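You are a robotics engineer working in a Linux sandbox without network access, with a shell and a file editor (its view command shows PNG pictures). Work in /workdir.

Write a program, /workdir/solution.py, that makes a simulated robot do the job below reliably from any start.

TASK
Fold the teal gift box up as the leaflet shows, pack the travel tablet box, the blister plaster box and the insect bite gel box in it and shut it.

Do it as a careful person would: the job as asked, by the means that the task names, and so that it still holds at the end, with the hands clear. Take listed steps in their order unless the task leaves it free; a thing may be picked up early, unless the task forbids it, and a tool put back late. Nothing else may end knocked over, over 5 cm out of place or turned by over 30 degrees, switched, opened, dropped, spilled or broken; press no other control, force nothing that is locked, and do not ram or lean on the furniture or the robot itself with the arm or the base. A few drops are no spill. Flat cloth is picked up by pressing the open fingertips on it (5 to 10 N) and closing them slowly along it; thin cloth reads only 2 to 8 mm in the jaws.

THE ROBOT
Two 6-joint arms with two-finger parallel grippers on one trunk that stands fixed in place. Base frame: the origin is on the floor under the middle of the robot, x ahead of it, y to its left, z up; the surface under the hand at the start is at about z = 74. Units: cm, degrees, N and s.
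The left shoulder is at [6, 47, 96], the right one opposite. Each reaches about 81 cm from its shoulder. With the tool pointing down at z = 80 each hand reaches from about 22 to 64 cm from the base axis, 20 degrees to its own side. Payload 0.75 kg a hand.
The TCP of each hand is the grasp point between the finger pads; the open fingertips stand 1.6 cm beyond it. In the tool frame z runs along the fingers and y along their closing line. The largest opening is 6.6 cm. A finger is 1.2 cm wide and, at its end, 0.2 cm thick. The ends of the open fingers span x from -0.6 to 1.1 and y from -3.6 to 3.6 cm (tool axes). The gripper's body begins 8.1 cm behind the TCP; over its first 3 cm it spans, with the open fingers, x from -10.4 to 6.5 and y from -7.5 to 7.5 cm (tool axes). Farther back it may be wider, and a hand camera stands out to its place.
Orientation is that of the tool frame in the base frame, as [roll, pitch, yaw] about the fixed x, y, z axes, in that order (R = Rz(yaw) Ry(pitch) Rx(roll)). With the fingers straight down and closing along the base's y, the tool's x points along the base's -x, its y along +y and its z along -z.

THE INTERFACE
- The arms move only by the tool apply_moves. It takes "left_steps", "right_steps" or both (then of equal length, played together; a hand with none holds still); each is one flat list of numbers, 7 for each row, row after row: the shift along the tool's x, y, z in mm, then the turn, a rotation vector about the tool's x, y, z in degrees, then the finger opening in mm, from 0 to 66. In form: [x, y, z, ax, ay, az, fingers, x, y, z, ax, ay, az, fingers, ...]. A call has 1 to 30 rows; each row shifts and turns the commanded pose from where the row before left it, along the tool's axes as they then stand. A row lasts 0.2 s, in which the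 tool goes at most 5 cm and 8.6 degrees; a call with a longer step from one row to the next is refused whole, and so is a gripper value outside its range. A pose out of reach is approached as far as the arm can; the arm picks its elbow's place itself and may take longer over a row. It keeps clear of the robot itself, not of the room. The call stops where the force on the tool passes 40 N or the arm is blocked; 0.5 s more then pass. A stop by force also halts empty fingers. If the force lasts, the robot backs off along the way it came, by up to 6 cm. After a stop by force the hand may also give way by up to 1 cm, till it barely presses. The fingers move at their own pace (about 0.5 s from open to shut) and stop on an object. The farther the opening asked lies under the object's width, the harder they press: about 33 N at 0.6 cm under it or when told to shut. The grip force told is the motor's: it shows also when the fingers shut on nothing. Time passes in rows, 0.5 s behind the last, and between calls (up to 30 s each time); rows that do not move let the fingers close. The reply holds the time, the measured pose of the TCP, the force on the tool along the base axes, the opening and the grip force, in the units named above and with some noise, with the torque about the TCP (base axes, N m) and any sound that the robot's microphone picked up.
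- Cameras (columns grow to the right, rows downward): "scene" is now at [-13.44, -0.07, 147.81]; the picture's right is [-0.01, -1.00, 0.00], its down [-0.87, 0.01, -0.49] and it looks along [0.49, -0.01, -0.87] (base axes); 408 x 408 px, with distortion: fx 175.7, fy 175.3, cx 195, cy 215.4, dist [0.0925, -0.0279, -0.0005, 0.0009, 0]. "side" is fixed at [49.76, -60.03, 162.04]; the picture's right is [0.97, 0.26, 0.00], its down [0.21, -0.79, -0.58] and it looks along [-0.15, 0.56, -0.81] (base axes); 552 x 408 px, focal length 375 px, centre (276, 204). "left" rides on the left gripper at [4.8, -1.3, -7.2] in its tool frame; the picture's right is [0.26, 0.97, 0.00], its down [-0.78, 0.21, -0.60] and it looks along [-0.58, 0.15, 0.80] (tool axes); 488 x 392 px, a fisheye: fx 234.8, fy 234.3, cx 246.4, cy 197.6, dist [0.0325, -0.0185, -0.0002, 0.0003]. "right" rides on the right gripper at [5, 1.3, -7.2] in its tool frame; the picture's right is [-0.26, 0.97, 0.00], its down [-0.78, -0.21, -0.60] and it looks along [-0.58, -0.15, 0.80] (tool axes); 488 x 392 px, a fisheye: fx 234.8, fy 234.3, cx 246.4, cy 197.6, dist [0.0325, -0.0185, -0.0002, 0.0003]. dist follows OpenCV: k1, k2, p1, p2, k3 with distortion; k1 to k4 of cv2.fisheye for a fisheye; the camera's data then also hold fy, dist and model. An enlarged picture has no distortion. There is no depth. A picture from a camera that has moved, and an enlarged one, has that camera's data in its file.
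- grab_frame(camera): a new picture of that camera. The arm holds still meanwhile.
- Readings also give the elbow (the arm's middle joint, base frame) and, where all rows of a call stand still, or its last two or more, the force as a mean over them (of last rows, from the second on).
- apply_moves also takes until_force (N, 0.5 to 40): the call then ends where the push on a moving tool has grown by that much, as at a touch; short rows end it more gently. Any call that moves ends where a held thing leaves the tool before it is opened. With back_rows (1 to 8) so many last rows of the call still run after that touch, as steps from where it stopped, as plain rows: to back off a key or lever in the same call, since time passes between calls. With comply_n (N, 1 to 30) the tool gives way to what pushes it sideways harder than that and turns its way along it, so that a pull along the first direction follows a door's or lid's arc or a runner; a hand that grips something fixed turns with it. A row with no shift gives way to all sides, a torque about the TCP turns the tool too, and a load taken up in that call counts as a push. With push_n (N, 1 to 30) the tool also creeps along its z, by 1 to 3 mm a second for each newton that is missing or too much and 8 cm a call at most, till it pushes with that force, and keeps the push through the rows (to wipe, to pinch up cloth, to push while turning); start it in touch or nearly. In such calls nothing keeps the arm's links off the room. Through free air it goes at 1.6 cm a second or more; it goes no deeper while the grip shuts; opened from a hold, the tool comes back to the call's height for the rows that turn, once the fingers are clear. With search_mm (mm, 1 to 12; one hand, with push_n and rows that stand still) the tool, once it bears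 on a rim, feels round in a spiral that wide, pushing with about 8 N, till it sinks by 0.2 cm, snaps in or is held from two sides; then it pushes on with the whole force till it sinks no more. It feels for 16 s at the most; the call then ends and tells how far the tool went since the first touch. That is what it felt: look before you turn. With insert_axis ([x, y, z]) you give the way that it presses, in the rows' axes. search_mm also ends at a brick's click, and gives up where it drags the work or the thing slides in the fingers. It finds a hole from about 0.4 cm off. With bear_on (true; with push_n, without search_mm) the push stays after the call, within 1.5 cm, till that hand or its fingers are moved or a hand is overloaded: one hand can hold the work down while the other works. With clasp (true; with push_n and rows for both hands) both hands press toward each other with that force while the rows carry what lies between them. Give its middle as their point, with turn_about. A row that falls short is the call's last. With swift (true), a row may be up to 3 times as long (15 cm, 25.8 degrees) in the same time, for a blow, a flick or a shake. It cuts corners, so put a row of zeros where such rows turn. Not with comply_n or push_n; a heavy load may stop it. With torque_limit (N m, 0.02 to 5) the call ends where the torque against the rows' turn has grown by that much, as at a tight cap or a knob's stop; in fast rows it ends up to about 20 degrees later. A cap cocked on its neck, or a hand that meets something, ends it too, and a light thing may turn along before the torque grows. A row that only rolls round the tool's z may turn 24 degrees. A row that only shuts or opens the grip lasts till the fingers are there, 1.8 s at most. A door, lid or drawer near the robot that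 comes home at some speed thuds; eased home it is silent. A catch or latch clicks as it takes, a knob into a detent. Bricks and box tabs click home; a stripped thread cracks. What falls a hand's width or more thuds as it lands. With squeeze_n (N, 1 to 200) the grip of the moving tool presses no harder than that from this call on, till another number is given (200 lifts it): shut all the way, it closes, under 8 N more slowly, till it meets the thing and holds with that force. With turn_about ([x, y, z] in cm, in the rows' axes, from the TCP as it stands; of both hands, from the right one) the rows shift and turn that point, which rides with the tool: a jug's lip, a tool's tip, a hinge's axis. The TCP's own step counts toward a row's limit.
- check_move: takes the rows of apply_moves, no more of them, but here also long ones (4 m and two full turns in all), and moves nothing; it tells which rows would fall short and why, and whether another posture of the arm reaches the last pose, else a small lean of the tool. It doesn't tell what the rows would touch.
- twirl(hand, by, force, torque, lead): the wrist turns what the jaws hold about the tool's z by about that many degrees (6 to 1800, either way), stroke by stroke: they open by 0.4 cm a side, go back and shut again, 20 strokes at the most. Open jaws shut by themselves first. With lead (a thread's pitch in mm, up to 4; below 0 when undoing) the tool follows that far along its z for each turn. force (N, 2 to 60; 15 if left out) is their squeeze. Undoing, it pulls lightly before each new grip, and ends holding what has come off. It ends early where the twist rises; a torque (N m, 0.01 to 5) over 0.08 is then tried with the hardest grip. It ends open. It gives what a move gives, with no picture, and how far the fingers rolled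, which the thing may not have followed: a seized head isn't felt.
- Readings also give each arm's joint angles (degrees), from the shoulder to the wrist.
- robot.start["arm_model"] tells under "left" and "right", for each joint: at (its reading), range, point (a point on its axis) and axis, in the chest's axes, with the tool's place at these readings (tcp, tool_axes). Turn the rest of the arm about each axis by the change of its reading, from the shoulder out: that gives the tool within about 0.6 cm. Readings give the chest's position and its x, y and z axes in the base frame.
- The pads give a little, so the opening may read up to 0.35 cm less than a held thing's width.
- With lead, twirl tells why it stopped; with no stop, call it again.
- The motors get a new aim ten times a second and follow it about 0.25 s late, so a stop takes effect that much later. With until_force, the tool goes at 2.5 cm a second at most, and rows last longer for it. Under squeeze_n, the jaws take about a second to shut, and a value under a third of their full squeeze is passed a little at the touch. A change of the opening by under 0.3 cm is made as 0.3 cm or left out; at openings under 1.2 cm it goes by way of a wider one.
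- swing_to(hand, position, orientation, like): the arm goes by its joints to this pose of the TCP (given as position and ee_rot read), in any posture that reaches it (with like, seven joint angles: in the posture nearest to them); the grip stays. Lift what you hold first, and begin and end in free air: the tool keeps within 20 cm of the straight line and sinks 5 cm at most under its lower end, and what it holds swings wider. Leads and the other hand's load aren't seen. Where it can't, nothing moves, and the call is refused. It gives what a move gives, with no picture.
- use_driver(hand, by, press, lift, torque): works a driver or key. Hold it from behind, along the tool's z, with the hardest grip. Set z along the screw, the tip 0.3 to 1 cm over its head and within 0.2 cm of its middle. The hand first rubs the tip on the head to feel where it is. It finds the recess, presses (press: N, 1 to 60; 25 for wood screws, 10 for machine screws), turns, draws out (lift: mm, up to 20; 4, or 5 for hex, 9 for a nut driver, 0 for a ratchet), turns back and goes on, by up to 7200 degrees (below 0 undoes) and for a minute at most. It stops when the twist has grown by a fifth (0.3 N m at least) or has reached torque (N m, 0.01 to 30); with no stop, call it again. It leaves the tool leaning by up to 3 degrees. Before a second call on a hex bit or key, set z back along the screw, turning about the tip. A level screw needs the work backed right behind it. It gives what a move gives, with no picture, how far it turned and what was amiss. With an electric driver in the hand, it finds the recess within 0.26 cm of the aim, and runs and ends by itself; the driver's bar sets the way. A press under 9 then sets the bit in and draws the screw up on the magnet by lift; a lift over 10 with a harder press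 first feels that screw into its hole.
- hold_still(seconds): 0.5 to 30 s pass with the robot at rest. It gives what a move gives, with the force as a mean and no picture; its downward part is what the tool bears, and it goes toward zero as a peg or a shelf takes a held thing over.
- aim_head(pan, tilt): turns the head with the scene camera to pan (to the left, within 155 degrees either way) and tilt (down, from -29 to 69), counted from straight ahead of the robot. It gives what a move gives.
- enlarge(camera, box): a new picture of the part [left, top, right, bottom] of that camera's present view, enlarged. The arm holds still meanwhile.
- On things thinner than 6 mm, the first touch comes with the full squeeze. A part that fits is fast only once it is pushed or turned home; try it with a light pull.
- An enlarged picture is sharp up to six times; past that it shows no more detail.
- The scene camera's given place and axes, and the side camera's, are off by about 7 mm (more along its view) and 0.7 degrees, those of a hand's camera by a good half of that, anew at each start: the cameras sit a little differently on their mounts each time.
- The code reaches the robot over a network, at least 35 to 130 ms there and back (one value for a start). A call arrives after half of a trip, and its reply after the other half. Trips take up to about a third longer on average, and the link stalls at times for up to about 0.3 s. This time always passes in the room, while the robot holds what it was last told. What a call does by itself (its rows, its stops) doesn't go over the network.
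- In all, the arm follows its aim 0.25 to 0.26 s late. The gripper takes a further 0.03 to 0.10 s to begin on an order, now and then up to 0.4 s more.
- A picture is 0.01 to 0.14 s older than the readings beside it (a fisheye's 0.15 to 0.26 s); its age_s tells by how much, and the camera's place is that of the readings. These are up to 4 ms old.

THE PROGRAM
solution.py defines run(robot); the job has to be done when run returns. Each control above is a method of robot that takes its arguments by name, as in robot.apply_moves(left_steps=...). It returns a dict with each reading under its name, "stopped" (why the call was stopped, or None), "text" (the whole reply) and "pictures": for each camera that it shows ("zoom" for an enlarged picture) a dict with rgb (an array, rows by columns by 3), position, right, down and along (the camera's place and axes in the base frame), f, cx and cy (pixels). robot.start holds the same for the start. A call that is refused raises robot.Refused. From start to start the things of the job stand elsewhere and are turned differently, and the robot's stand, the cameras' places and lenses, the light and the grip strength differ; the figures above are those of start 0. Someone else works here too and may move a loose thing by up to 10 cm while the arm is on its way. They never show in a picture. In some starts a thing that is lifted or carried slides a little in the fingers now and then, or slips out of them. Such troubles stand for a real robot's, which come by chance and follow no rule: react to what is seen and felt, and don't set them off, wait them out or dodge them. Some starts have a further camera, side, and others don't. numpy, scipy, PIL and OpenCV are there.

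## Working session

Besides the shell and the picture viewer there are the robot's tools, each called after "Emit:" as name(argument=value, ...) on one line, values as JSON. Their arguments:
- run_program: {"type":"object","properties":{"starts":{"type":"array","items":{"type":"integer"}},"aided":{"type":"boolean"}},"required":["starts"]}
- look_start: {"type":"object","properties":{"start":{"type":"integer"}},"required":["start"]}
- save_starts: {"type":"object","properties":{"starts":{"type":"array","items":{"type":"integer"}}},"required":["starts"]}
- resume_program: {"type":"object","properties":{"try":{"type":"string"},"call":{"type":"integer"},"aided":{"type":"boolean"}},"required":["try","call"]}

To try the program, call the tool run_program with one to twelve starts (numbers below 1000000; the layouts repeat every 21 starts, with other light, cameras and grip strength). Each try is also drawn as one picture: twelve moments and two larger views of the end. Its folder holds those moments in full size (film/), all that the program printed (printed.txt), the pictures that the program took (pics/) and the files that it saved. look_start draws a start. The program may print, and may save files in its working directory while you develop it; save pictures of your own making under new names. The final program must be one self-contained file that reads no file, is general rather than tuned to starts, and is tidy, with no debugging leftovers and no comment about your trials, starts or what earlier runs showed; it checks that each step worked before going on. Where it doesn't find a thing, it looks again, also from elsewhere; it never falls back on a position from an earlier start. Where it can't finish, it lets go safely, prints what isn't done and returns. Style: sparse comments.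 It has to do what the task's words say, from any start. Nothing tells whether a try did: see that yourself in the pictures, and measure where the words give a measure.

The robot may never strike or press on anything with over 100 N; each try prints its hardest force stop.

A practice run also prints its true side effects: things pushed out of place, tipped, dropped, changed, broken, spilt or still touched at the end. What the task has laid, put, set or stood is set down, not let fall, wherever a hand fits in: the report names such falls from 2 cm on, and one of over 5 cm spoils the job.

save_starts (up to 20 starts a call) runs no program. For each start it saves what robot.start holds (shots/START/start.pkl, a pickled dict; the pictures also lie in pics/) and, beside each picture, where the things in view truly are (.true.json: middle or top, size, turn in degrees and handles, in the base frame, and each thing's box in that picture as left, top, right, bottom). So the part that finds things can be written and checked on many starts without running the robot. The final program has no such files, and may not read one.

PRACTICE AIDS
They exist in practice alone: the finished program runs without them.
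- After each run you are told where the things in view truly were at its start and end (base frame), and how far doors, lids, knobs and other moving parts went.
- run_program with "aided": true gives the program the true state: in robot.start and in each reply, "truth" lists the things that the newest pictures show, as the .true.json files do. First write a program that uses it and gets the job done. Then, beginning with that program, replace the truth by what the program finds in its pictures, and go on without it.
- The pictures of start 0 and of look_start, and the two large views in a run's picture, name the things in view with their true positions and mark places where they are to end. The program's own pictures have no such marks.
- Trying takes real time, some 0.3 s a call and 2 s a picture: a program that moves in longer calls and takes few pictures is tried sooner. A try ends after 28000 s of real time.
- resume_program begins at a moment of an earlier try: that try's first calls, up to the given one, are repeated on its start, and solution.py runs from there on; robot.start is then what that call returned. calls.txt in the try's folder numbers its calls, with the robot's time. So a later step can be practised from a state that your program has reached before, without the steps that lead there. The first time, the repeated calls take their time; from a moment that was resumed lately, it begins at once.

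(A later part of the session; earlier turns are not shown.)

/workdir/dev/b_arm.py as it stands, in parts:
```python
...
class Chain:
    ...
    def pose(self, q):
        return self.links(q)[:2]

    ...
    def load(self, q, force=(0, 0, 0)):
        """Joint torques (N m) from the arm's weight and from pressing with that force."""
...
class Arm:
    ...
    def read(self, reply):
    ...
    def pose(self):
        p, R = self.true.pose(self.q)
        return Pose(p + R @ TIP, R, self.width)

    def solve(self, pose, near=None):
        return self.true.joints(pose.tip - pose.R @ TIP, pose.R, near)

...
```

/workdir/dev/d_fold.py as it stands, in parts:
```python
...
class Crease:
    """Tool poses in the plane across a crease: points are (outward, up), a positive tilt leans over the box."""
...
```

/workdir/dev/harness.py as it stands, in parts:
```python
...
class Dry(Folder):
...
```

```bash
cd /workdir && cat dev/d_fold.py dev/harness.py dev/h1.py dev/off.py dev/build.py
```

```text
# ---------------------------------------------------------------- the box

class Box:
    """The base's frame: u toward the robot, v toward the lid, so mirrored when the lid lies to the left."""

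    def __init__(self, centre, yaw):
        self.c, self.yaw = vec(centre[0], centre[1], TABLE), yaw
        self.flip = 1 if cos(yaw) < 0 else -1
        self.A = rot(Z * yaw) @ np.diag([self.flip, 1, 1])

    def at(self, *p):
        return self.c + self.A @ vec(*p)

    def dir(self, *p):
        return self.A @ vec(*p)


class Crease:
    """Tool poses in the plane across a crease: points are (outward, up), a positive tilt leans over the box."""

    def __init__(self, box, origin, out, along, lean, camera):
        self.origin, self.out, self.along = box.at(*origin, 0), box.dir(*out, 0), box.dir(*along, 0)
        self.lean, self.camera = lean, camera

    def pose(self, point, tilt, width, finger, force=(0, 0)):
        across = self.out * cos(tilt) + Z * sin(tilt)
        down = self.out * sin(tilt) - Z * cos(tilt)
        R = tool_frame(down * cos(self.lean) - self.along * sin(self.lean), self.along * self.camera)
        tip = (self.origin + self.out * point[0] + Z * point[1] - finger * across * (width / 2 + 0.07)
               - down * 0.49 * abs(sin(self.lean)))
        return Pose(tip, R, width, self.out * force[0] + Z * force[1])


def polar(radius, angle):
    return vec(radius * cos(angle), radius * sin(angle))


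def leaning(arm, tip, tilt, width=0.0):
    radial = unit((tip - arm.shoulder) * [1, 1, 0])
    return Pose(tip + Z * 0.49 * sin(tilt), tool_frame(radial * sin(tilt) - Z * cos(tilt), -radial), width)


def reaching(arm, tip, width=0.0, margin=6):
    """The most upright pose in which the arm reaches that point with ease, or None."""
    for tilt in range(5, 46, 5):
        pose = leaning(arm, tip, tilt, width)
        if arm.reaches(pose, margin):
            return pose


class Folder:
    """The steps that move the card."""

    def clear(self, *arms, height=11):
        self.rig.move({a: [a.aim.moved(force=0 * Z),
                           a.aim.moved(Z * max(0, TABLE + height - a.aim.tip[2]), force=0 * Z)] for a in arms})

    def park(self, *arms):
        self.clear(*arms)
        self.rig.travel(*[(a, a.park) for a in arms])

    def approach(self, arm, pose, height=11, above=1.2):
        self.clear(arm, height=height)
        self.rig.travel((arm, pose.moved(Z * (TABLE + height - pose.tip[2]), force=0 * Z)))
        self.rig.go(arm, pose.moved(Z * above, force=0 * Z), learn=True)
        self.rig.settle(arm)

    def drag(self, goal):
        """Presses on the flat blank and slides it, with both hands where it has to turn."""
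        rig, start = self.rig, self.box
        stages = [Box(start.c + t * (goal.c - start.c), start.yaw + t * wrap(goal.yaw - start.yaw))
                  for t in np.linspace(0, 1, 6)]

        def track(arm, u, v):
            points = [box.at(u, v, CARD) for box in stages]
            tilts = [reaching(arm, p) for p in points]
            if min(p[0] for p in points) > self.edge + 2.5 and all(tilts):
                tilt = max(np.degrees(np.arccos(-p.R[2, 2])) for p in tilts)
                return [leaning(arm, p, tilt) for p in points]

        def first(arm, spots):
            return next(filter(None, (track(arm, *spot) for spot in spots)), None)

        tracks = {self.front: first(self.front, [(u, v) for v in (-10, -5) for u in (0, 5, -5)]),
                  self.back: first(self.back, [(u, v) for v in (19, 23, 15) for u in (0, 5, -5)])}
        if not all(tracks.values()):
            stages = [Box(box.c + t * X * 2, start.yaw) for t, box in zip(np.linspace(0, 1, 6), stages)]
            arm = min(tracks, key=lambda a: np.linalg.norm(a.shoulder - start.c))
            tracks = {arm: first(arm, [(u, v) for v in (3, -3) for u in (0, -5)])}
            if not tracks[arm]:
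                raise Failed('the blank is out of reach')
        rig.travel(*[(a, t[0].moved(6 * Z)) for a, t in tracks.items()])
        rig.move({a: [t[0].moved(Z)] for a, t in tracks.items()}, learn=True)
        rig.move({a: [t[0], t[0].moved(force=-11 * Z)] for a, t in tracks.items()}, 0.4)
        rig.move({a: [p.moved(force=-11 * Z + 4 * unit(p.tip - q.tip + 1e-6)) for q, p in zip(t, t[1:])]
                  for a, t in tracks.items()}, 0.8)
        rig.move({a: [a.pose().moved(force=-4 * Z), a.pose().moved(Z)] for a in tracks}, 0.5)
        self.park(*tracks)

    def hold(self, arm, u, v, lean, width=0.0):
        side = 1 if arm is self.back else -1
        R = tool_frame(self.box.dir(0, -side * sin(lean), -cos(lean)), self.box.dir(0, side, 0))
        pose = Pose(self.box.at(u, v, CARD + 0.49 * sin(lean)), R, width)
        self.approach(arm, pose)
        self.rig.go(arm, pose, pose.moved(force=-22 * Z), step=0.4)

    def prise(self, arm, crease, length, turn=42):
        """Lifts a flat panel: one tip presses beside the crease, the other squeezes the edge and rolls up."""
        rig = self.rig
        width = min(6.6, length + 2)
        inset = 0.4 * (width - length) + 0.1
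        down = crease.pose((-inset, CARD - 0.05), -2.5, width, -1)
        self.approach(arm, down)
        rig.go(arm, down, down.moved(force=-22 * Z), step=0.4)
        tight = crease.pose((-inset, CARD - 0.05), -2.5, length + inset - 0.1, -1, (0, -22))
        rig.go(arm, tight, step=0.2)
        rig.go(arm, tight.moved(width=length - 2), step=0.3, squeeze_n=13)
        if arm.width > length - 0.6:
            insets = np.interp(np.linspace(0, turn, 6), [0, 10, 22], [inset, inset * 0.9, 0.15])
            rig.go(arm, *[crease.pose((-d, CARD - 0.05), t, length + d - 0.3, -1, (0, -22)).moved(width=length - 2)
                          for t, d in zip(np.linspace(0, turn, 6)[1:], insets[1:])], step=0.6)
        lifted = arm.width > length - 1.0
        self.note('prised', arm)
        loose = crease.pose((-0.3, CARD), turn, length + 0.6, -1, (0, -6))
        rig.go(arm, loose, loose.moved(Z, force=0 * Z), step=0.4, squeeze_n=200)
        return lifted

    def push(self, arm, crease, length, top):
        """Swings a panel that stands a little up over to that angle with the outer finger."""
        rig, grip = self.rig, length * 0.62

        def arc(angle, force):
            if angle < 75:
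                depth = np.interp(angle, [16, 40, 75], [length * sin(16) - 0.1, 1.2, length - grip])
                point = polar(length, angle) - polar(depth, 75)
            else:
                point = polar(grip, angle) + polar(0.15, angle - 90)
            return crease.pose(point + [0, 0.15], np.interp(angle, [90, 150], [-8, -3]), 6.0, 1,
                               polar(force, max(angle, 50) + 90))

        rig.go(arm, crease.pose((length + 1.2, 2.5), -8, 6.0, 1), crease.pose((length + 0.6, 0.8), -8, 6.0, 1))
        rig.go(arm, crease.pose((length + 0.2, 0.25), -8, 6.0, 1), arc(16, 0), arc(16, 4), step=0.3)
        rig.go(arm, *[arc(a, np.interp(a, [16, 30, 150, 180], [4, 5, 6, 9])) for a in np.linspace(20, top, 16)],
               step=0.6)
        self.note('pushed', arm)
        rig.go(arm, *[arc(a, 0).moved(Z * (top - a) / 50) for a in np.linspace(top, 90, 4)], step=1.2)

    def side_crease(self, side):
        return Crease(self.box, (8.65 * side, -3.5), (side, 0), (0, -1), 22, -1)

    def fold_ear(self, arm, side, end, wall, top=168):
        """Sweeps an ear round with one fingertip, low down so as not to tip the side over."""
        box = self.box
        R = tool_frame(box.dir(0, -end * sin(22), -cos(22)), box.dir(0, -end, 0))

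        def arc(angle, lift=0.0):
            height = np.interp(angle, [60, 135], [1.5, 3.3])
            gap = np.interp(angle, [-40, 0, 45, 90, 135, 170], [0.5, 0.15, 0.45, 0.6, 0.85, 0.85])
            along, inward = polar(4.0, angle) + polar(gap, angle - 90)
            u = 8.65 + (height + (angle > 100)) * cos(wall) - inward - 1.57
            return Pose(box.at(side * u, end * (7.3 + along), height + 0.2 + lift), R, 3.0)

        self.approach(arm, arc(-42), above=0.3)
        self.rig.go(arm, *[arc(a) for a in np.linspace(-42, top, 15)], step=0.8)
        self.note('ear', arm)
        self.rig.go(arm, *[arc(a, (top - a) / 40) for a in np.linspace(top, 95, 4)], step=1.2)

    def front_crease(self, v=-7.65):
        return Crease(self.box, (0, v), (0, -1), (1, 0), 4, 1)

    def roll_front(self, arm):
        """Raises the front wall with the inner finger, curls the inner wall over and squeezes it home."""
        rig, crease = self.rig, self.front_crease()

        def on_wall(wall, roll, radius):
            return (polar(4.8, wall) + polar(0.7, wall + roll * 0.53) + polar(radius, wall + roll)
                    + polar(0.2, wall + roll - 90) + [0, 0.15])

        def under(wall, roll, depth, force):
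            point = on_wall(wall, roll, 4.5) - polar(depth, 78) - [0.15, 0]
            return crease.pose(point, -38, 0, -1, polar(force, 150))

        start = crease.pose((10.8, 0.3), -38, 0, -1)
        self.approach(arm, start, above=0.6)
        rig.go(arm, start, under(0, 10, 0.6, 0), under(0, 10, 0.6, 3), step=0.3)
        rig.go(arm, under(5, 22, 0.7, 3), under(15, 33, 1.0, 3), under(28, 45, 1.7, 3), step=0.6)
        self.note('under', arm)
        for wall, roll, width in ((42, 55, 4), (54, 68, 6), (62, 85, 6), (66, 103, 5.5)):
            rig.go(arm, crease.pose(on_wall(wall, roll, 2.7), -38, width, -1, polar(3, wall + roll + 100)), step=0.7)
            self.note('curl', arm)
        for wall, roll in ((72, 108), (82, 110), (90, 115), (91, 130), (91, 150), (91, 168), (91, 180)):
            inner = on_wall(wall, roll, 2.7)
            outer = polar(np.interp(roll, [108, 115, 150], [3.4, 3.0, 2.2]), wall) + polar(0.15, wall - 90) + [0, 0.15]
            span = outer - inner
            rig.go(arm, crease.pose(inner, atan2(span[1], span[0]), np.linalg.norm(span) - 0.14, -1, (-2, -3)), step=0.4)
            self.note('tuck', arm)
        rig.go(arm, arm.aim.moved(width=0), arm.aim.moved(width=0), squeeze_n=200)
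        self.note('squeeze', arm)
        rig.go(arm, arm.aim.moved(width=3.0, force=0 * Z))
        self.note('open', arm)
"""Kinematic dry run: reach margins and clearances."""
import pickle, sys
from scipy.spatial import cKDTree
exec(''.join(open(f'/workdir/dev/{p}.py').read() + '\n' for p in ('a_base', 'b_arm', 'c_see', 'd_fold')))
np.set_printoptions(precision=1, suppress=True, linewidth=200)
START = pickle.load(open('/workdir/shots/0/start.pkl', 'rb'))
def slab(x, y, z, d=0.9):
    g = [np.linspace(a, b, max(2, int(abs(b - a) / d) + 1)) for a, b in (x, y, z)]
    P = np.stack(np.meshgrid(*g, indexing='ij'), -1); m = np.ones(P.shape[:3], bool); m[1:-1, 1:-1, 1:-1] = False
    return P[m]
def body(name):
    s = 1 if name == 'right' else -1
    return np.vstack([slab((-2, 2.5), (-7.5, 7.5), (-11, -8.1)), slab((3.8, 6.5), (s * 1.3 - 2.3, s * 1.3 + 2.3), (-10, -6.5)), slab((-11.3, -6), (-2.2, 2.2), (-14, -9)),
                      slab((-6, 3), (-2.5, 2.5), (-22, -11), 1.3)])
def fingers(w):
    P = []
    for d in np.arange(0, 9.7, 0.5):
        for s in (1, -1):
            x0, x1 = max(0.05 - 0.39 * d, -2.3), min(1.03 + 0.21 * d, 2.3)
            for x in np.linspace(x0, x1, 4):
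                for y in (0.07 + 0.12 * d, 0.17 + 0.49 * min(d, 4.7)): P.append((x, s * (w / 2 + y), 1.6 - d))
    return np.array(P)
BODY = {n: body(n) for n in ('left', 'right')}
def cloud(arm, pose, q):
    o = pose.tip - pose.R @ TIP; P = arm.true.links(q)[3]
    fore = np.array([P[2] + t * (P[4] - P[2]) + d for t in np.linspace(0, 1, 16) for d in np.vstack([np.eye(3), -np.eye(3)]) * 3])
    return fingers(pose.width) @ pose.R.T + o, np.vstack([BODY[arm.name] @ pose.R.T + o, fore])
class DryRig(Rig):
    def __init__(s):
        s.arms = {n: Arm(n, START) for n in ('left', 'right')}; s.log = []; s.rows = 0
    def play(s, queue, options): s.rows += len(next(iter(queue.values()))) + 3
    def settle(s, *a, **k): pass
    def move(s, paths, step=2.0, learn=False, **o):
        at = {a: a.aim for a in s.arms.values()}; q = {a: a.q for a in at}
        Rig.move(s, paths, step, False, **o)
        for goals in zip(*paths.values()):
            start = dict(at)
            for t in (0.34, 0.67, 1):
                for a, g in zip(paths, goals):
                    at[a] = start[a].blend(g, t); q[a] = a.solve(at[a], q[a])
                s.log.append((dict(at), dict(q), list(paths)))
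        for a in paths: a.q = q[a]; a.width = 9
class Dry(Folder):
    def __init__(s, c, yaw):
        s.rig = DryRig(); s.box = Box(c, yaw); s.edge = 30; s.card = np.zeros((1, 3))
        s.front, s.back = (s.rig.arms['left'], s.rig.arms['right'])[::s.box.flip]
        for a in s.rig.arms.values():
            a.aim = a.park = Pose(vec(36, 33 * np.sign(a.shoulder[1]), 93), tool_frame(-Z, -X), 6.6); a.q = a.solve(a.aim)
    def note(s, *a): pass
    def report(s, tag):
        log, s.rig.log = s.rig.log, []; out = f'{tag:12s} {s.rig.rows * 0.2:4.0f}s'; s.rig.rows = 0
        gap, low, card, fing = 99, 99, 99, 99; T = cKDTree(s.card)
        for at, q, moving in log:
            C = {a: cloud(a, at[a], q[a]) for a in at}; A, B = (np.vstack(c) for c in C.values())
            gap = min(gap, cKDTree(A).query(B, distance_upper_bound=12)[0].min())
            for a in moving:
                low = min(low, C[a][1][:, 2].min() - TABLE); card = min(card, T.query(C[a][1])[0].min()); fing = min(fing, T.query(C[a][0])[0].min())
        for a in s.rig.arms.values():
            Q = np.array([q[a] for _, q, m in log if a in m])
            if len(Q): out += f' | {a.name[0]} q2<{Q[:, 1].max():.0f} q4[{Q[:, 3].min():.0f},{Q[:, 3].max():.0f}] q5[{Q[:, 4].min():.0f},{Q[:, 4].max():.0f}] q6[{Q[:, 5].min():.0f},{Q[:, 5].max():.0f}]'
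        print(out, f'| hands {gap:.1f} low {low:.1f} body-card {card:.1f} finger-card {fing:.1f}')
    def attempt(s, tag, f, *a, **k):
        try: f(*a, **k)
        except Failed as e: print('   FAILED', tag, e)
        s.report(tag)
    def walls(s, *slabs):
        s.card = np.vstack([slab(*x, d=0.5) for x in slabs]) @ s.box.A.T + s.box.c
exec(open('/workdir/dev/harness.py').read())
for c in ((42, 6), (45, 6)):
    j = Dry(c, 180); F, B = j.front, j.back; print(c)
    j.attempt('hold', j.hold, B, 0, 4.5, 33)
    for side in (-1, 1):
        j.attempt('prise', j.prise, F, j.side_crease(side), 4.8); j.attempt('push', j.push, F, j.side_crease(side), 4.8, 145)
        j.walls(((-9.2, -8.8), (-13, 12.7), (0, 4.8)))
    j.walls(((-9.2, -8.8), (-7.3, 12.7), (0, 4.8)), ((9.2, 8.8), (-7.3, 12.7), (0, 4.8)))
    for side in (-1, 1): j.attempt('f ear', j.fold_ear, F, side, -1, 80)
    j.attempt('park', j.park, B)
    j.walls(((-9.2, -8.8), (-7.3, 7.3), (0, 4.8)), ((9.2, 8.8), (-7.3, 7.3), (0, 4.8)), ((3, 9), (-8, -7), (0, 5)), ((-3, -9), (-8, -7), (0, 5)))
    j.attempt('hold', j.hold, F, 0, -4.5, 25)
    for side in (-1, 1): j.attempt('b ear', j.fold_ear, B, side, 1, 80)
    j.attempt('park', j.park, F)
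    j.walls(((-9.2, -8.8), (-7.3, 7.3), (0, 4.8)), ((9.2, 8.8), (-7.3, 7.3), (0, 4.8)), ((3.4, 9), (8, 7), (0, 5)), ((-3.4, -9), (8, 7), (0, 5)))
    j.attempt('hold', j.hold, B, 0, 4.5, 33)
    j.walls(((-9.2, -8.8), (-7.3, 7.3), (0, 4.8)), ((9.2, 8.8), (-7.3, 7.3), (0, 4.8)), ((3, 9), (-8, -7), (0, 5)), ((-3, -9), (-8, -7), (0, 5)))
    j.attempt('prise', j.prise, F, j.front_crease(-12.45), 5.2); j.attempt('roll', j.roll_front, F)
import pickle, sys
src = ''.join(open(f'/workdir/dev/{p}.py').read() + '\n' for p in ('a_base', 'b_arm', 'c_see'))
exec(src)
np.set_printoptions(precision=1, suppress=True, linewidth=200)
START = pickle.load(open('/workdir/shots/0/start.pkl', 'rb'))
L, R_ = Arm('left', START), Arm('right', START)
import sys
parts=sys.argv[1:]
open('/workdir/solution.py','w').write('\n\n'.join(open(f'/workdir/dev/{p}.py').read() for p in parts))
```

View /workdir/start0/pics/000_side.png

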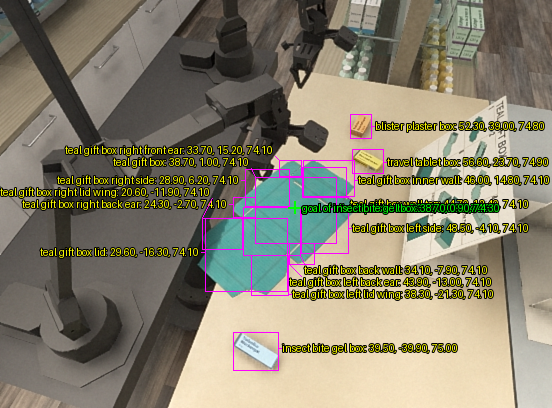

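```bash
cd /workdir && ls v runs runs/021* && cat dev/e2.py && python3 -c "
import json
t=json.load(open('shots/0/pics/000_side.true.json')) if __import__('os').path.exists('shots/0/pics/000_side.true.json') else None
print(t)
"; ls shots/0 shots/0/pics
```

```text
runs:
003_start0
004_start0
005_start2
005_start9
006_start2
007_start16
008_start16
009_start16
010_start2
011_start2
012_start16
013_start16
014_start2
015_start2
016_start2
017_start2
018_start2
019_start2
020_start2
021_start2

runs/021_start2:
calls.txt
film
film.png
pics
printed.txt
sheet0.png
solution.py

v:
a.png
all_scene.png
all_side.png
b.png
tops.png
def run(robot):
    job = load('020_start2/done', robot)
    rig, box, F, B = job.rig, job.box, job.front, job.back
    S = lambda tag: say(rig, tag, B, only=['RS', 'rbe', 'rfe'])
    z = vec(-0.05, -sin(15), -cos(15))
    def pin(a, h=3.0, r=3.8, off=0.9):
        p = vec(9.2 - r * sin(a) + off * cos(a), 7.3 + r * cos(a) + off * sin(a), 4.6)
        return box.pose(p + z * (4.6 - h) / -z[2], z, (0, -1, 0), 0)
    rig.go(B, B.aim.moved(6 * Z)); rig.go(B, pin(-45, 7)); rig.go(B, pin(-45)); S('start')
    last = -45
    for top in (20, 60, 90, 120, 150, 170):
        rig.go(B, *[pin(a) for a in np.linspace(last, top, 8)], step=0.8); S(f'top {top}')
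        keep(f'{top}', rig.look(B.name)['rgb'])
        last = 0.5 * top - 35
        rig.go(B, *[pin(a) for a in np.linspace(top, last, 8)], step=1.2); S('rest')
    rig.go(B, pin(last, 8))
    snap(rig, 'end', box.at(0, 0, 0), camera='side')
{'time_s': 0.0, 'things': [{'name': 'teal gift box', 'centre': [38.7, 1.0, 74.1], 'size': [17.3, 15.3, 0.3], 'yaw': 152.0, 'tilt': 0, 'foot_top_z': [74.0, 74.3], 'box': [255, 177, 336, 243]}, {'name': 'travel tablet box', 'centre': [56.6, 23.7, 74.9], 'size': [8.5, 4.0, 1.8], 'yaw': -24.0, 'tilt': 0, 'foot_top_z': [74.0, 75.8], 'box': [352, 149, 383, 173]}, {'name': 'teal gift box inside', 'top': [38.7, 0.9, 74.3], 'size': [14.6, 11.6], 'yaw': 152.0}, {'name': 'blister plaster box', 'centre': [52.3, 39.0, 74.8], 'size': [9.0, 4.2, 1.7], 'yaw': 78.0, 'tilt': 0, 'foot_top_z': [74.0, 75.7], 'box': [350, 114, 371, 138]}, {'name': 'insect bite gel box', 'centre': [39.5, -39.9, 75.0], 'size': [10.0, 3.0, 2.0], 'yaw': -15.0, 'tilt': 0, 'foot_top_z': [74.0, 76.0], 'box': [233, 332, 278, 370]}, {'name': 'teal gift box back wall', 'centre': [34.1, -7.9, 74.1], 'moves': 'turns', 'axis': [-0.89, 0.47, 0.0], 'pivot': [35.2, -5.8, 74.1], 'now': -0.0, 'shut_open': [90.0, 0.0], 'box': [243, 207, 300, 255]}, {'name': 'teal gift box lid', 'centre': [29.6, -16.3, 74.1], 'moves': 'turns', 'axis': [-0.89, 0.47, 0.0], 'pivot': [32.9, -10.0, 74.1], 'now': -0.0, 'shut_open': [90.0, 0.0], 'box': [205, 218, 287, 291]}, {'name': 'teal gift box left back ear', 'centre': [43.9, -13.0, 74.1], 'handles': [[42.0, -14.3, 74.1]], 'moves': 'turns', 'axis': [-0.89, 0.47, 0.0], 'pivot': [45.2, -10.6, 74.1], 'now': 0.0, 'shut_open': [90.0, 0.0], 'box': [289, 243, 314, 264]}, {'name': 'teal gift box right front ear', 'centre': [33.7, 15.2, 74.1], 'handles': [[35.2, 17.1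, 74.1]], 'moves': 'turns', 'axis': [0.89, -0.47, 0.0], 'pivot': [32.3, 12.7, 74.1], 'now': -0.0, 'shut_open': [90.0, 0.0], 'box': [279, 160, 301, 176]}, {'name': 'teal gift box right back ear', 'centre': [24.3, -2.7, 74.1], 'handles': [[23.7, -4.7, 74.1]], 'moves': 'turns', 'axis': [-0.89, 0.47, 0.0], 'pivot': [25.5, -0.3, 74.1], 'now': 0.0, 'shut_open': [90.0, 0.0], 'box': [233, 197, 255, 217]}, {'name': 'teal gift box left lid wing', 'centre': [38.3, -21.3, 74.1], 'handles': [[39.0, -22.9, 74.1]], 'moves': 'turns', 'axis': [-0.47, -0.89, 0.0], 'pivot': [36.9, -20.2, 74.1], 'now': 0.0, 'shut_open': [90.0, 0.0], 'box': [251, 255, 288, 295]}, {'name': 'teal gift box right lid wing', 'centre': [20.6, -11.9, 74.1], 'handles': [[18.9, -12.3, 74.1]], 'moves': 'turns', 'axis': [0.47, 0.89, 0.0], 'pivot': [22.3, -12.5, 74.1], 'now': 0.0, 'shut_open': [90.0, 0.0], 'box': [202, 218, 242, 249]}, {'name': 'teal gift box left side', 'centre': [48.5, -4.1, 74.1], 'moves': 'turns', 'axis': [-0.47, -0.89, 0.0], 'pivot': [46.4, -3.0, 74.1], 'now': 0.0, 'shut_open': [90.0, 0.0], 'box': [301, 209, 348, 253]}, {'name': 'teal gift box inner wall', 'centre': [46.0, 14.8, 74.1], 'handles': [[46.7, 16.1, 74.1]], 'moves': 'turns', 'axis': [0.89, -0.47, 0.0], 'pivot': [44.9, 12.7, 74.1], 'now': -0.0, 'shut_open': [90.0, 0.0], 'box': [303, 160, 354, 196]}, {'name': 'teal gift box right side', 'centre': [28.9, 6.2, 74.1], 'moves': 'turns', 'axis': [0.47, 0.89, 0.0], 'pivot': [31.1, 5.1, 74.1], 'now': 0.0, 'shut_open': [90.0, 0.0], 'box': [245, 169, 289, 206]}, {'name': 'teal gift box wall top', 'centre': [44.7, 12.4, 74.1], 'moves': 'turns', 'axis': [0.89, -0.47, 0.0], 'pivot': [44.5, 12.1, 74.1], 'now': -0.0, 'shut_open': [90.0, 0.0], 'box': [302, 167, 346, 197]}]}
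shots/0:
pics
start.pkl

shots/0/pics:
000_left.json
000_left.png
000_left.true.json
000_right.json
000_right.png
000_right.true.json
000_scene.json
000_scene.png
000_scene.true.json
000_side.json
000_side.png
000_side.true.json
```

View /workdir/runs/021_start2/film.png

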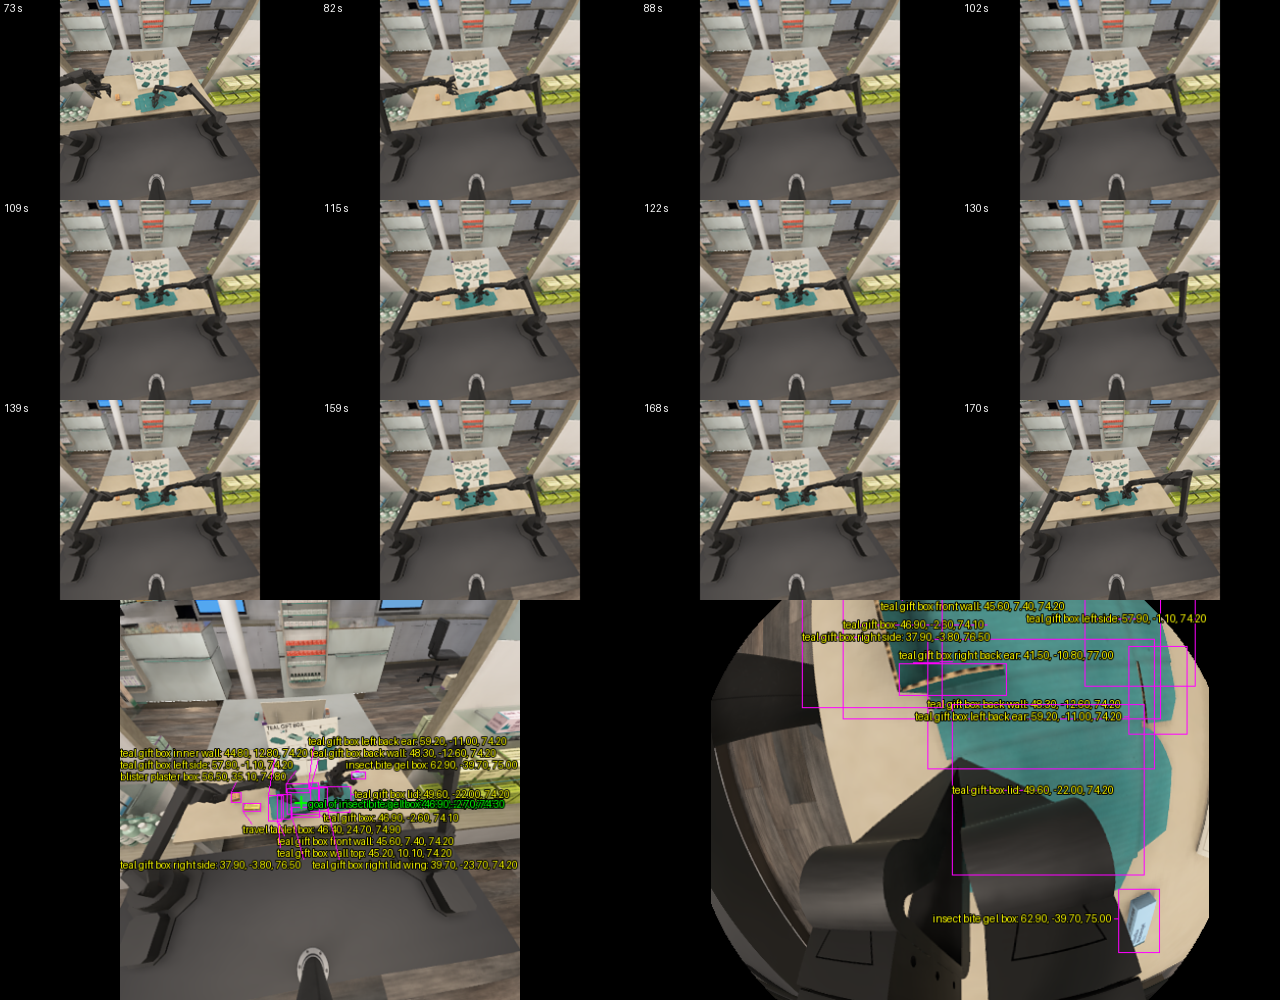

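View /workdir/v/tops.png

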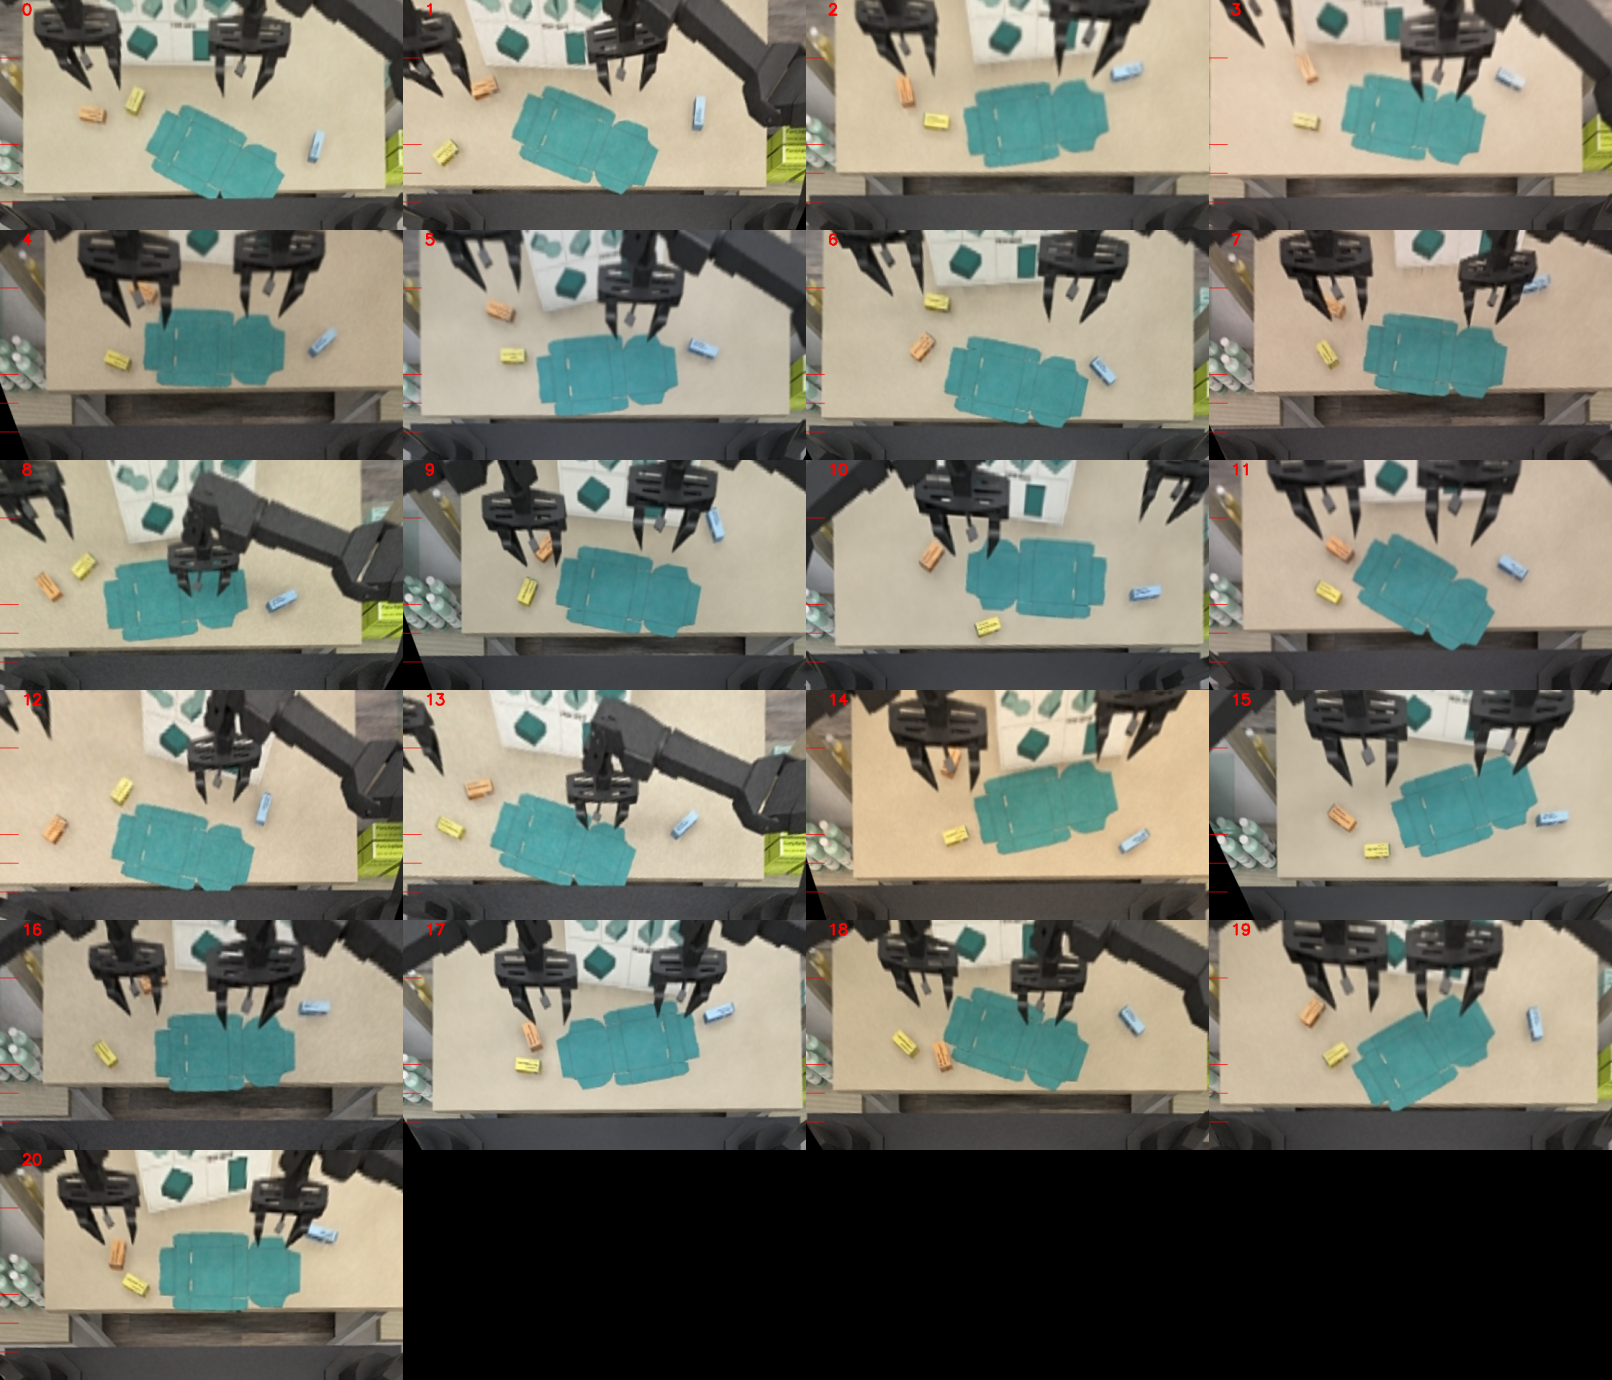

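```bash
cd /workdir && ls runs/003_start0/pics runs/004_start0/pics | head -40; time python3 dev/h1.py
```

```text
runs/003_start0/pics:
000_left.json
000_left.png
000_right.json
000_right.png
000_scene.json
000_scene.png
000_side.json
000_side.png
002_scene.json
002_scene.png
003_zoom.json
003_zoom.png
004_zoom.json
004_zoom.png
005_zoom.json
005_zoom.png
006_zoom.json
006_zoom.png
007_zoom.json
007_zoom.png
008_zoom.json
008_zoom.png
009_zoom.json
009_zoom.png
010_zoom.json
010_zoom.png

runs/004_start0/pics:
000_left.json
000_left.png
000_right.json
000_right.png
000_scene.json
000_scene.png
000_side.json
000_side.png
028_left.json
028_left.png
029_zoom.json
(42, 6)
hold           11s | r q2<51 q4[0,39] q5[37,68] q6[-72,25] | hands 99.0 low 4.1 body-card 87.4 finger-card 85.3
   FAILED prise a pose is out of reach of the left arm
prise          13s | l q2<59 q4[0,24] q5[57,70] q6[25,116] | hands 5.5 low 5.6 body-card 95.6 finger-card 89.9
push           11s | l q2<62 q4[24,27] q5[48,71] q6[109,114] | hands 2.8 low 5.9 body-card 94.3 finger-card 87.7
prise          21s | l q2<49 q4[21,44] q5[20,75] q6[105,124] | hands 2.4 low 2.9 body-card 5.3 finger-card 0.1
push           13s | l q2<37 q4[23,40] q5[14,57] q6[109,118] | hands 1.9 low 5.9 body-card 7.8 finger-card 7.0
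f ear          17s | l q2<48 q4[17,30] q5[24,61] q6[97,122] | hands 2.1 low 7.1 body-card 6.2 finger-card 0.2
f ear          15s | l q2<37 q4[24,44] q5[24,52] q6[90,111] | hands 2.4 low 7.1 body-card 6.2 finger-card 0.2
park            7s | r q2<51 q4[0,39] q5[37,68] q6[-72,25] | hands 5.7 low 4.1 body-card 3.1 finger-card 6.3
hold           14s | l q2<40 q4[25,35] q5[35,48] q6[-79,111] | hands 99.0 low 5.3 body-card 3.2 finger-card 0.1
b ear          17s | r q2<63 q4[0,23] q5[48,71] q6[25,128] | hands 1.8 low 7.1 body-card 6.2 finger-card 0.2
b ear          15s | r q2<50 q4[19,28] q5[29,59] q6[116,131] | hands 0.5 low 7.1 body-card 6.2 finger-card 0.2
park            7s | l q2<40 q4[0,35] q5[35,68] q6[-79,25] | hands 3.5 low 5.3 body-card 3.2 finger-card 0.5
hold           14s | r q2<51 q4[19,39] q5[37,50] q6[-72,128] | hands 99.0 low 4.1 body-card 3.7 finger-card 0.2
prise          19s | l q2<57 q4[-29,0] q5[40,92] q6[25,56] | hands 0.2 low 4.1 body-card 0.7 finger-card 0.6
roll           37s | l q2<55 q4[-30,73] q5[32,99] q6[-47,56] | hands 0.2 low 3.1 body-card 1.7 finger-card 0.7
(45, 6)
hold           11s | r q2<55 q4[0,37] q5[41,68] q6[-70,25] | hands 99.0 low 4.1 body-card 88.8 finger-card 86.8
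   FAILED prise a pose is out of reach of the left arm
prise          13s | l q2<67 q4[0,22] q5[65,78] q6[25,117] | hands 5.5 low 5.6 body-card 97.1 finger-card 91.6
   FAILED push a pose is out of reach of the left arm
push            0s | hands 99.0 low 99.0 body-card 99.0 finger-card 99.0
prise          22s | l q2<65 q4[21,42] q5[23,80] q6[106,121] | hands 1.2 low 2.9 body-card 3.0 finger-card 0.1
push           13s | l q2<41 q4[23,38] q5[17,60] q6[108,115] | hands 1.9 low 5.9 body-card 7.8 finger-card 7.0
f ear          17s | l q2<53 q4[18,28] q5[28,66] q6[98,119] | hands 2.1 low 7.1 body-card 6.2 finger-card 0.2
f ear          15s | l q2<41 q4[23,40] q5[27,56] q6[92,110] | hands 2.4 low 7.1 body-card 6.2 finger-card 0.2
park            7s | r q2<55 q4[0,37] q5[41,68] q6[-70,25] | hands 5.7 low 4.1 body-card 3.1 finger-card 6.3
hold           14s | l q2<44 q4[25,33] q5[39,51] q6[-78,110] | hands 99.0 low 5.3 body-card 3.2 finger-card 0.1
   FAILED b ear a pose is out of reach of the right arm
b ear           1s | r q2<-0 q4[0,0] q5[68,68] q6[25,25] | hands 99.0 low 27.1 body-card 34.0 finger-card 31.6
b ear          17s | r q2<48 q4[0,27] q5[32,68] q6[25,129] | hands 0.5 low 7.1 body-card 6.2 finger-card 0.2
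park            7s | l q2<44 q4[0,33] q5[39,68] q6[-78,25] | hands 3.5 low 5.3 body-card 3.2 finger-card 0.5
hold           14s | r q2<55 q4[19,37] q5[41,54] q6[-70,127] | hands 99.0 low 4.1 body-card 3.7 finger-card 0.2
prise          20s | l q2<61 q4[-30,0] q5[43,95] q6[25,52] | hands 0.2 low 4.1 body-card 0.7 finger-card 0.6
roll           37s | l q2<59 q4[-31,67] q5[35,102] q6[-41,51] | hands 0.2 low 3.1 body-card 1.7 finger-card 0.7
real	0m7.542s
user	0m6.214s
sys	0m0.166s
```

```bash
cd /workdir && python3 -c "
import cv2,glob,numpy as np
fs=sorted(glob.glob('runs/003_start0/pics/*zoom.png'))
ims=[cv2.resize(cv2.imread(f),(400,400)) for f in fs]
cv2.imwrite('v/a.png',np.vstack([np.hstack(ims[:4]),np.hstack(ims[4:8])]))
print(fs)"
```

```text
['runs/003_start0/pics/003_zoom.png', 'runs/003_start0/pics/004_zoom.png', 'runs/003_start0/pics/005_zoom.png', 'runs/003_start0/pics/006_zoom.png', 'runs/003_start0/pics/007_zoom.png', 'runs/003_start0/pics/008_zoom.png', 'runs/003_start0/pics/009_zoom.png', 'runs/003_start0/pics/010_zoom.png']
```

View /workdir/v/a.png

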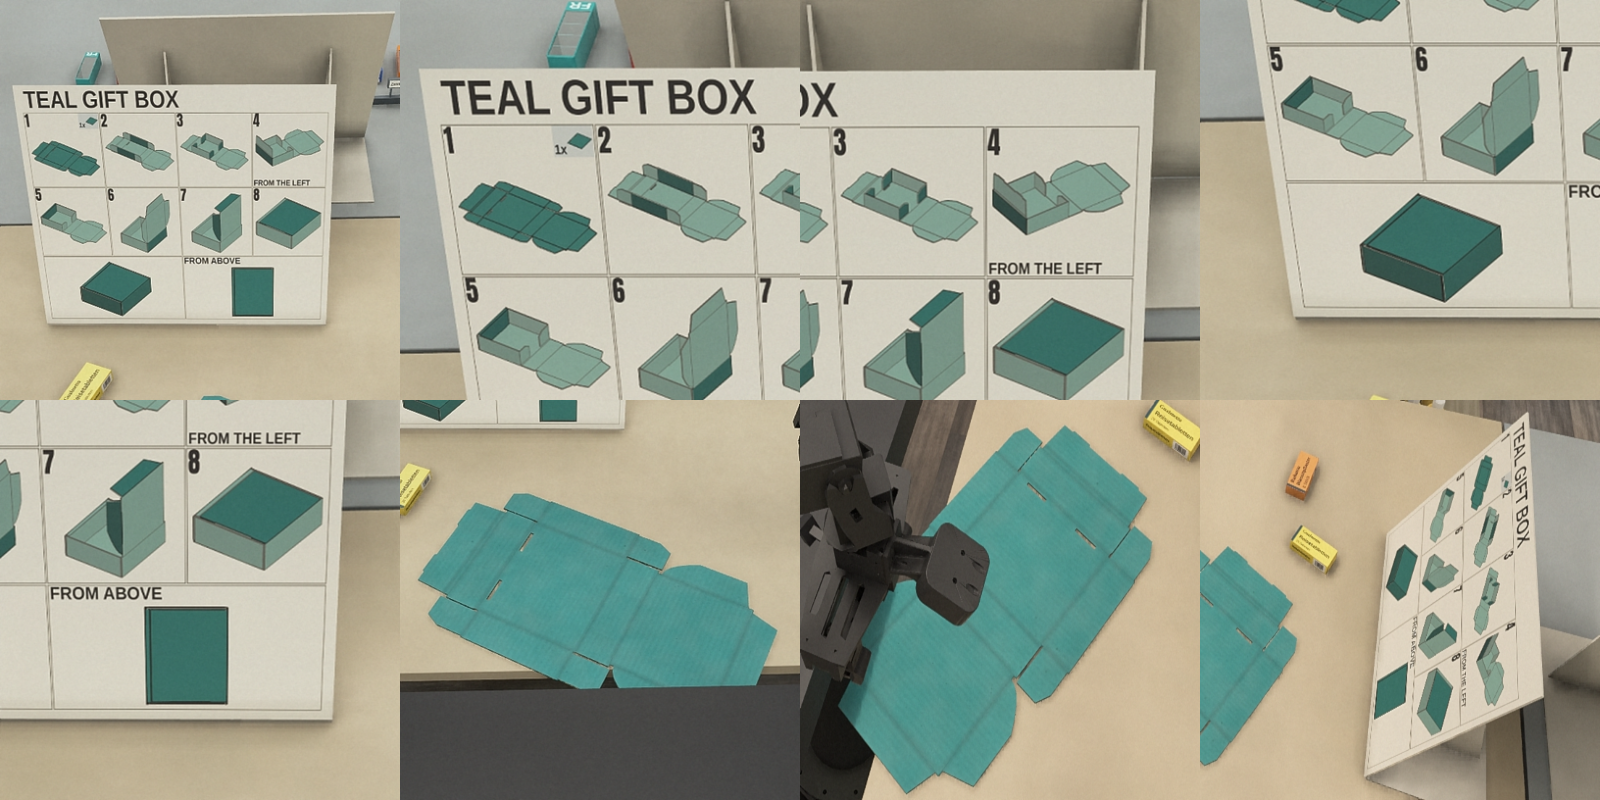

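```bash
cd /workdir && cat > dev/h2.py <<'EOF'
exec(open('/workdir/dev/harness.py').read())
for c in ((42, 6), (45, 6), (45,9)):
    j = Dry(c, 180); F, B = j.front, j.back; print(c)
    for side in (-1,1):
      for lean in (5,12,22,30):
        cr = Crease(j.box, (8.65 * side, -3.5), (side, 0), (0, -1), lean, -1)
        out=[]
        for t in (-8,0,15,30,42):
            q=F.solve(cr.pose((-0.3,0.3),t,5.5,-1))
            out.append('None' if q is None else f'{q[1]:3.0f} {q[3]:4.0f} {q[4]:3.0f} {q[5]:4.0f}')
        q=F.solve(cr.pose((6,0.3),-8,6,1))
        print(side,lean,' | '.join(out), '|| push', None if q is None else q.round())
EOF
python3 dev/h2.py
```

```text
(42, 6)
-1 5 None |  65    4  73  125 |  53   -8  49  134 |  47  -32  32  157 |  46  -66  28 -169 || push None
-1 12  70   15  79  121 |  61   11  64  120 |  50    1  41  126 |  45  -27  22  151 |  44  -79  19 -158 || push [ 33.  72.  26.  15.  83. 122.]
-1 22  64   25  67  112 |  57   23  54  109 |  48   19  32  107 |  44    3  10  120 |  43 -130   9 -110 || push [ 30.  64.  44.  25.  69. 113.]
-1 30  61   35  61  104 |  55   35  50   98 |  48   39  29   87 |  44   72  10   49 |  43  169  13  -53 || push [ 28.  61.  52.  34.  63. 105.]
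1 5  34   -8  33  154 |  35    4  40  141 |  40   18  57  129 |  47   25  74  124 |  55   30  88  124 || push [ 59.  32. 106.  -8.  34. 154.]
1 12  32    1  24  145 |  33   14  32  132 |  37   25  50  121 |  45   31  68  119 |  52   36  82  120 || push [ 57.  30. 111.   0.  24. 146.]
1 22  30   35  13  108 |  31   38  23  106 |  35   40  43  106 |  42   42  61  109 |  49   44  75  112 || push [ 53.  28. 118.  32.  13. 112.]
1 30  30   91  13   50 |  31   68  22   74 |  35   55  40   90 |  41   52  57   99 |  47   52  70  105 || push [ 50.  29. 122.  87.  13.  54.]
(45, 6)
-1 5 None | None |  58   -6  54  131 |  51  -28  35  151 |  49  -61  28 -177 || push None
-1 12 None |  70   10  74  121 |  55    2  46  124 |  49  -21  25  143 |  47  -69  18 -170 || push None
-1 22  76   23  79  117 |  64   22  61  111 |  53   18  37  108 |  47    7  14  114 |  45 -116   6 -126 || push None
-1 30  69   32  69  108 |  61   32  56  101 |  52   35  33   90 |  47   55  13   64 |  46  155  10  -39 || push [ 26.  70.  34.  32.  71. 109.]
1 5  36   -6  35  149 |  37    5  43  138 |  43   16  60  128 |  51   24  79  124 |  60   29  94  125 || push [ 55.  34. 102.  -6.  36. 150.]
1 12  34    2  26  140 |  35   14  35  129 |  40   24  54  121 |  48   30  72  119 |  56   34  87  121 || push [ 53.  32. 107.   2.  27. 140.]
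1 22  32   33  16  107 |  33   35  27  106 |  38   38  46  107 |  45   40  65  110 |  52   42  79  114 || push [ 50.  31. 114.  31.  16. 110.]
1 30  32   78  15   60 |  33   61  25   79 |  37   51  43   93 |  44   49  60  101 |  50   50  74  108 || push [ 47.  31. 118.  75.  15.  64.]
(45, 9)
-1 5 None |  68    4  76  122 |  54   -6  49  128 |  48  -29  31  150 |  46  -67  25 -172 || push None
-1 12 None |  63   11  67  117 |  52    3  42  120 |  46  -21  21  141 |  44  -79  15 -162 || push None
-1 22  68   24  73  111 |  60   23  58  107 |  50   21  35  102 |  45   17  12  101 |  43 -150   7  -94 || push [ 26.  69.  34.  24.  75. 112.]
-1 30  65   33  67  103 |  58   34  54   97 |  50   39  33   84 |  45   67  14   49 |  44  149  13  -37 || push [ 24.  65.  44.  33.  68. 104.]
1 5  33   -6  32  147 |  34    5  40  135 |  39   17  58  124 |  47   23  76  121 |  56   28  91  121 || push [ 53.  31. 108.  -6.  32. 147.]
1 12  31    4  23  135 |  32   15  33  124 |  37   24  52  117 |  45   29  71  116 |  53   33  85  117 || push [ 50.  29. 113.   4.  24. 136.]
1 22  30   42  14   95 |  31   39  26   98 |  36   38  45  102 |  43   39  64  107 |  50   41  78  110 || push [ 46.  28. 119.  40.  15.  98.]
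1 30  30   85  17   49 |  31   65  25   71 |  35   52  43   88 |  42   49  60   98 |  48   49  74  104 || push [ 43.  29. 123.  83.  17.  52.]
```

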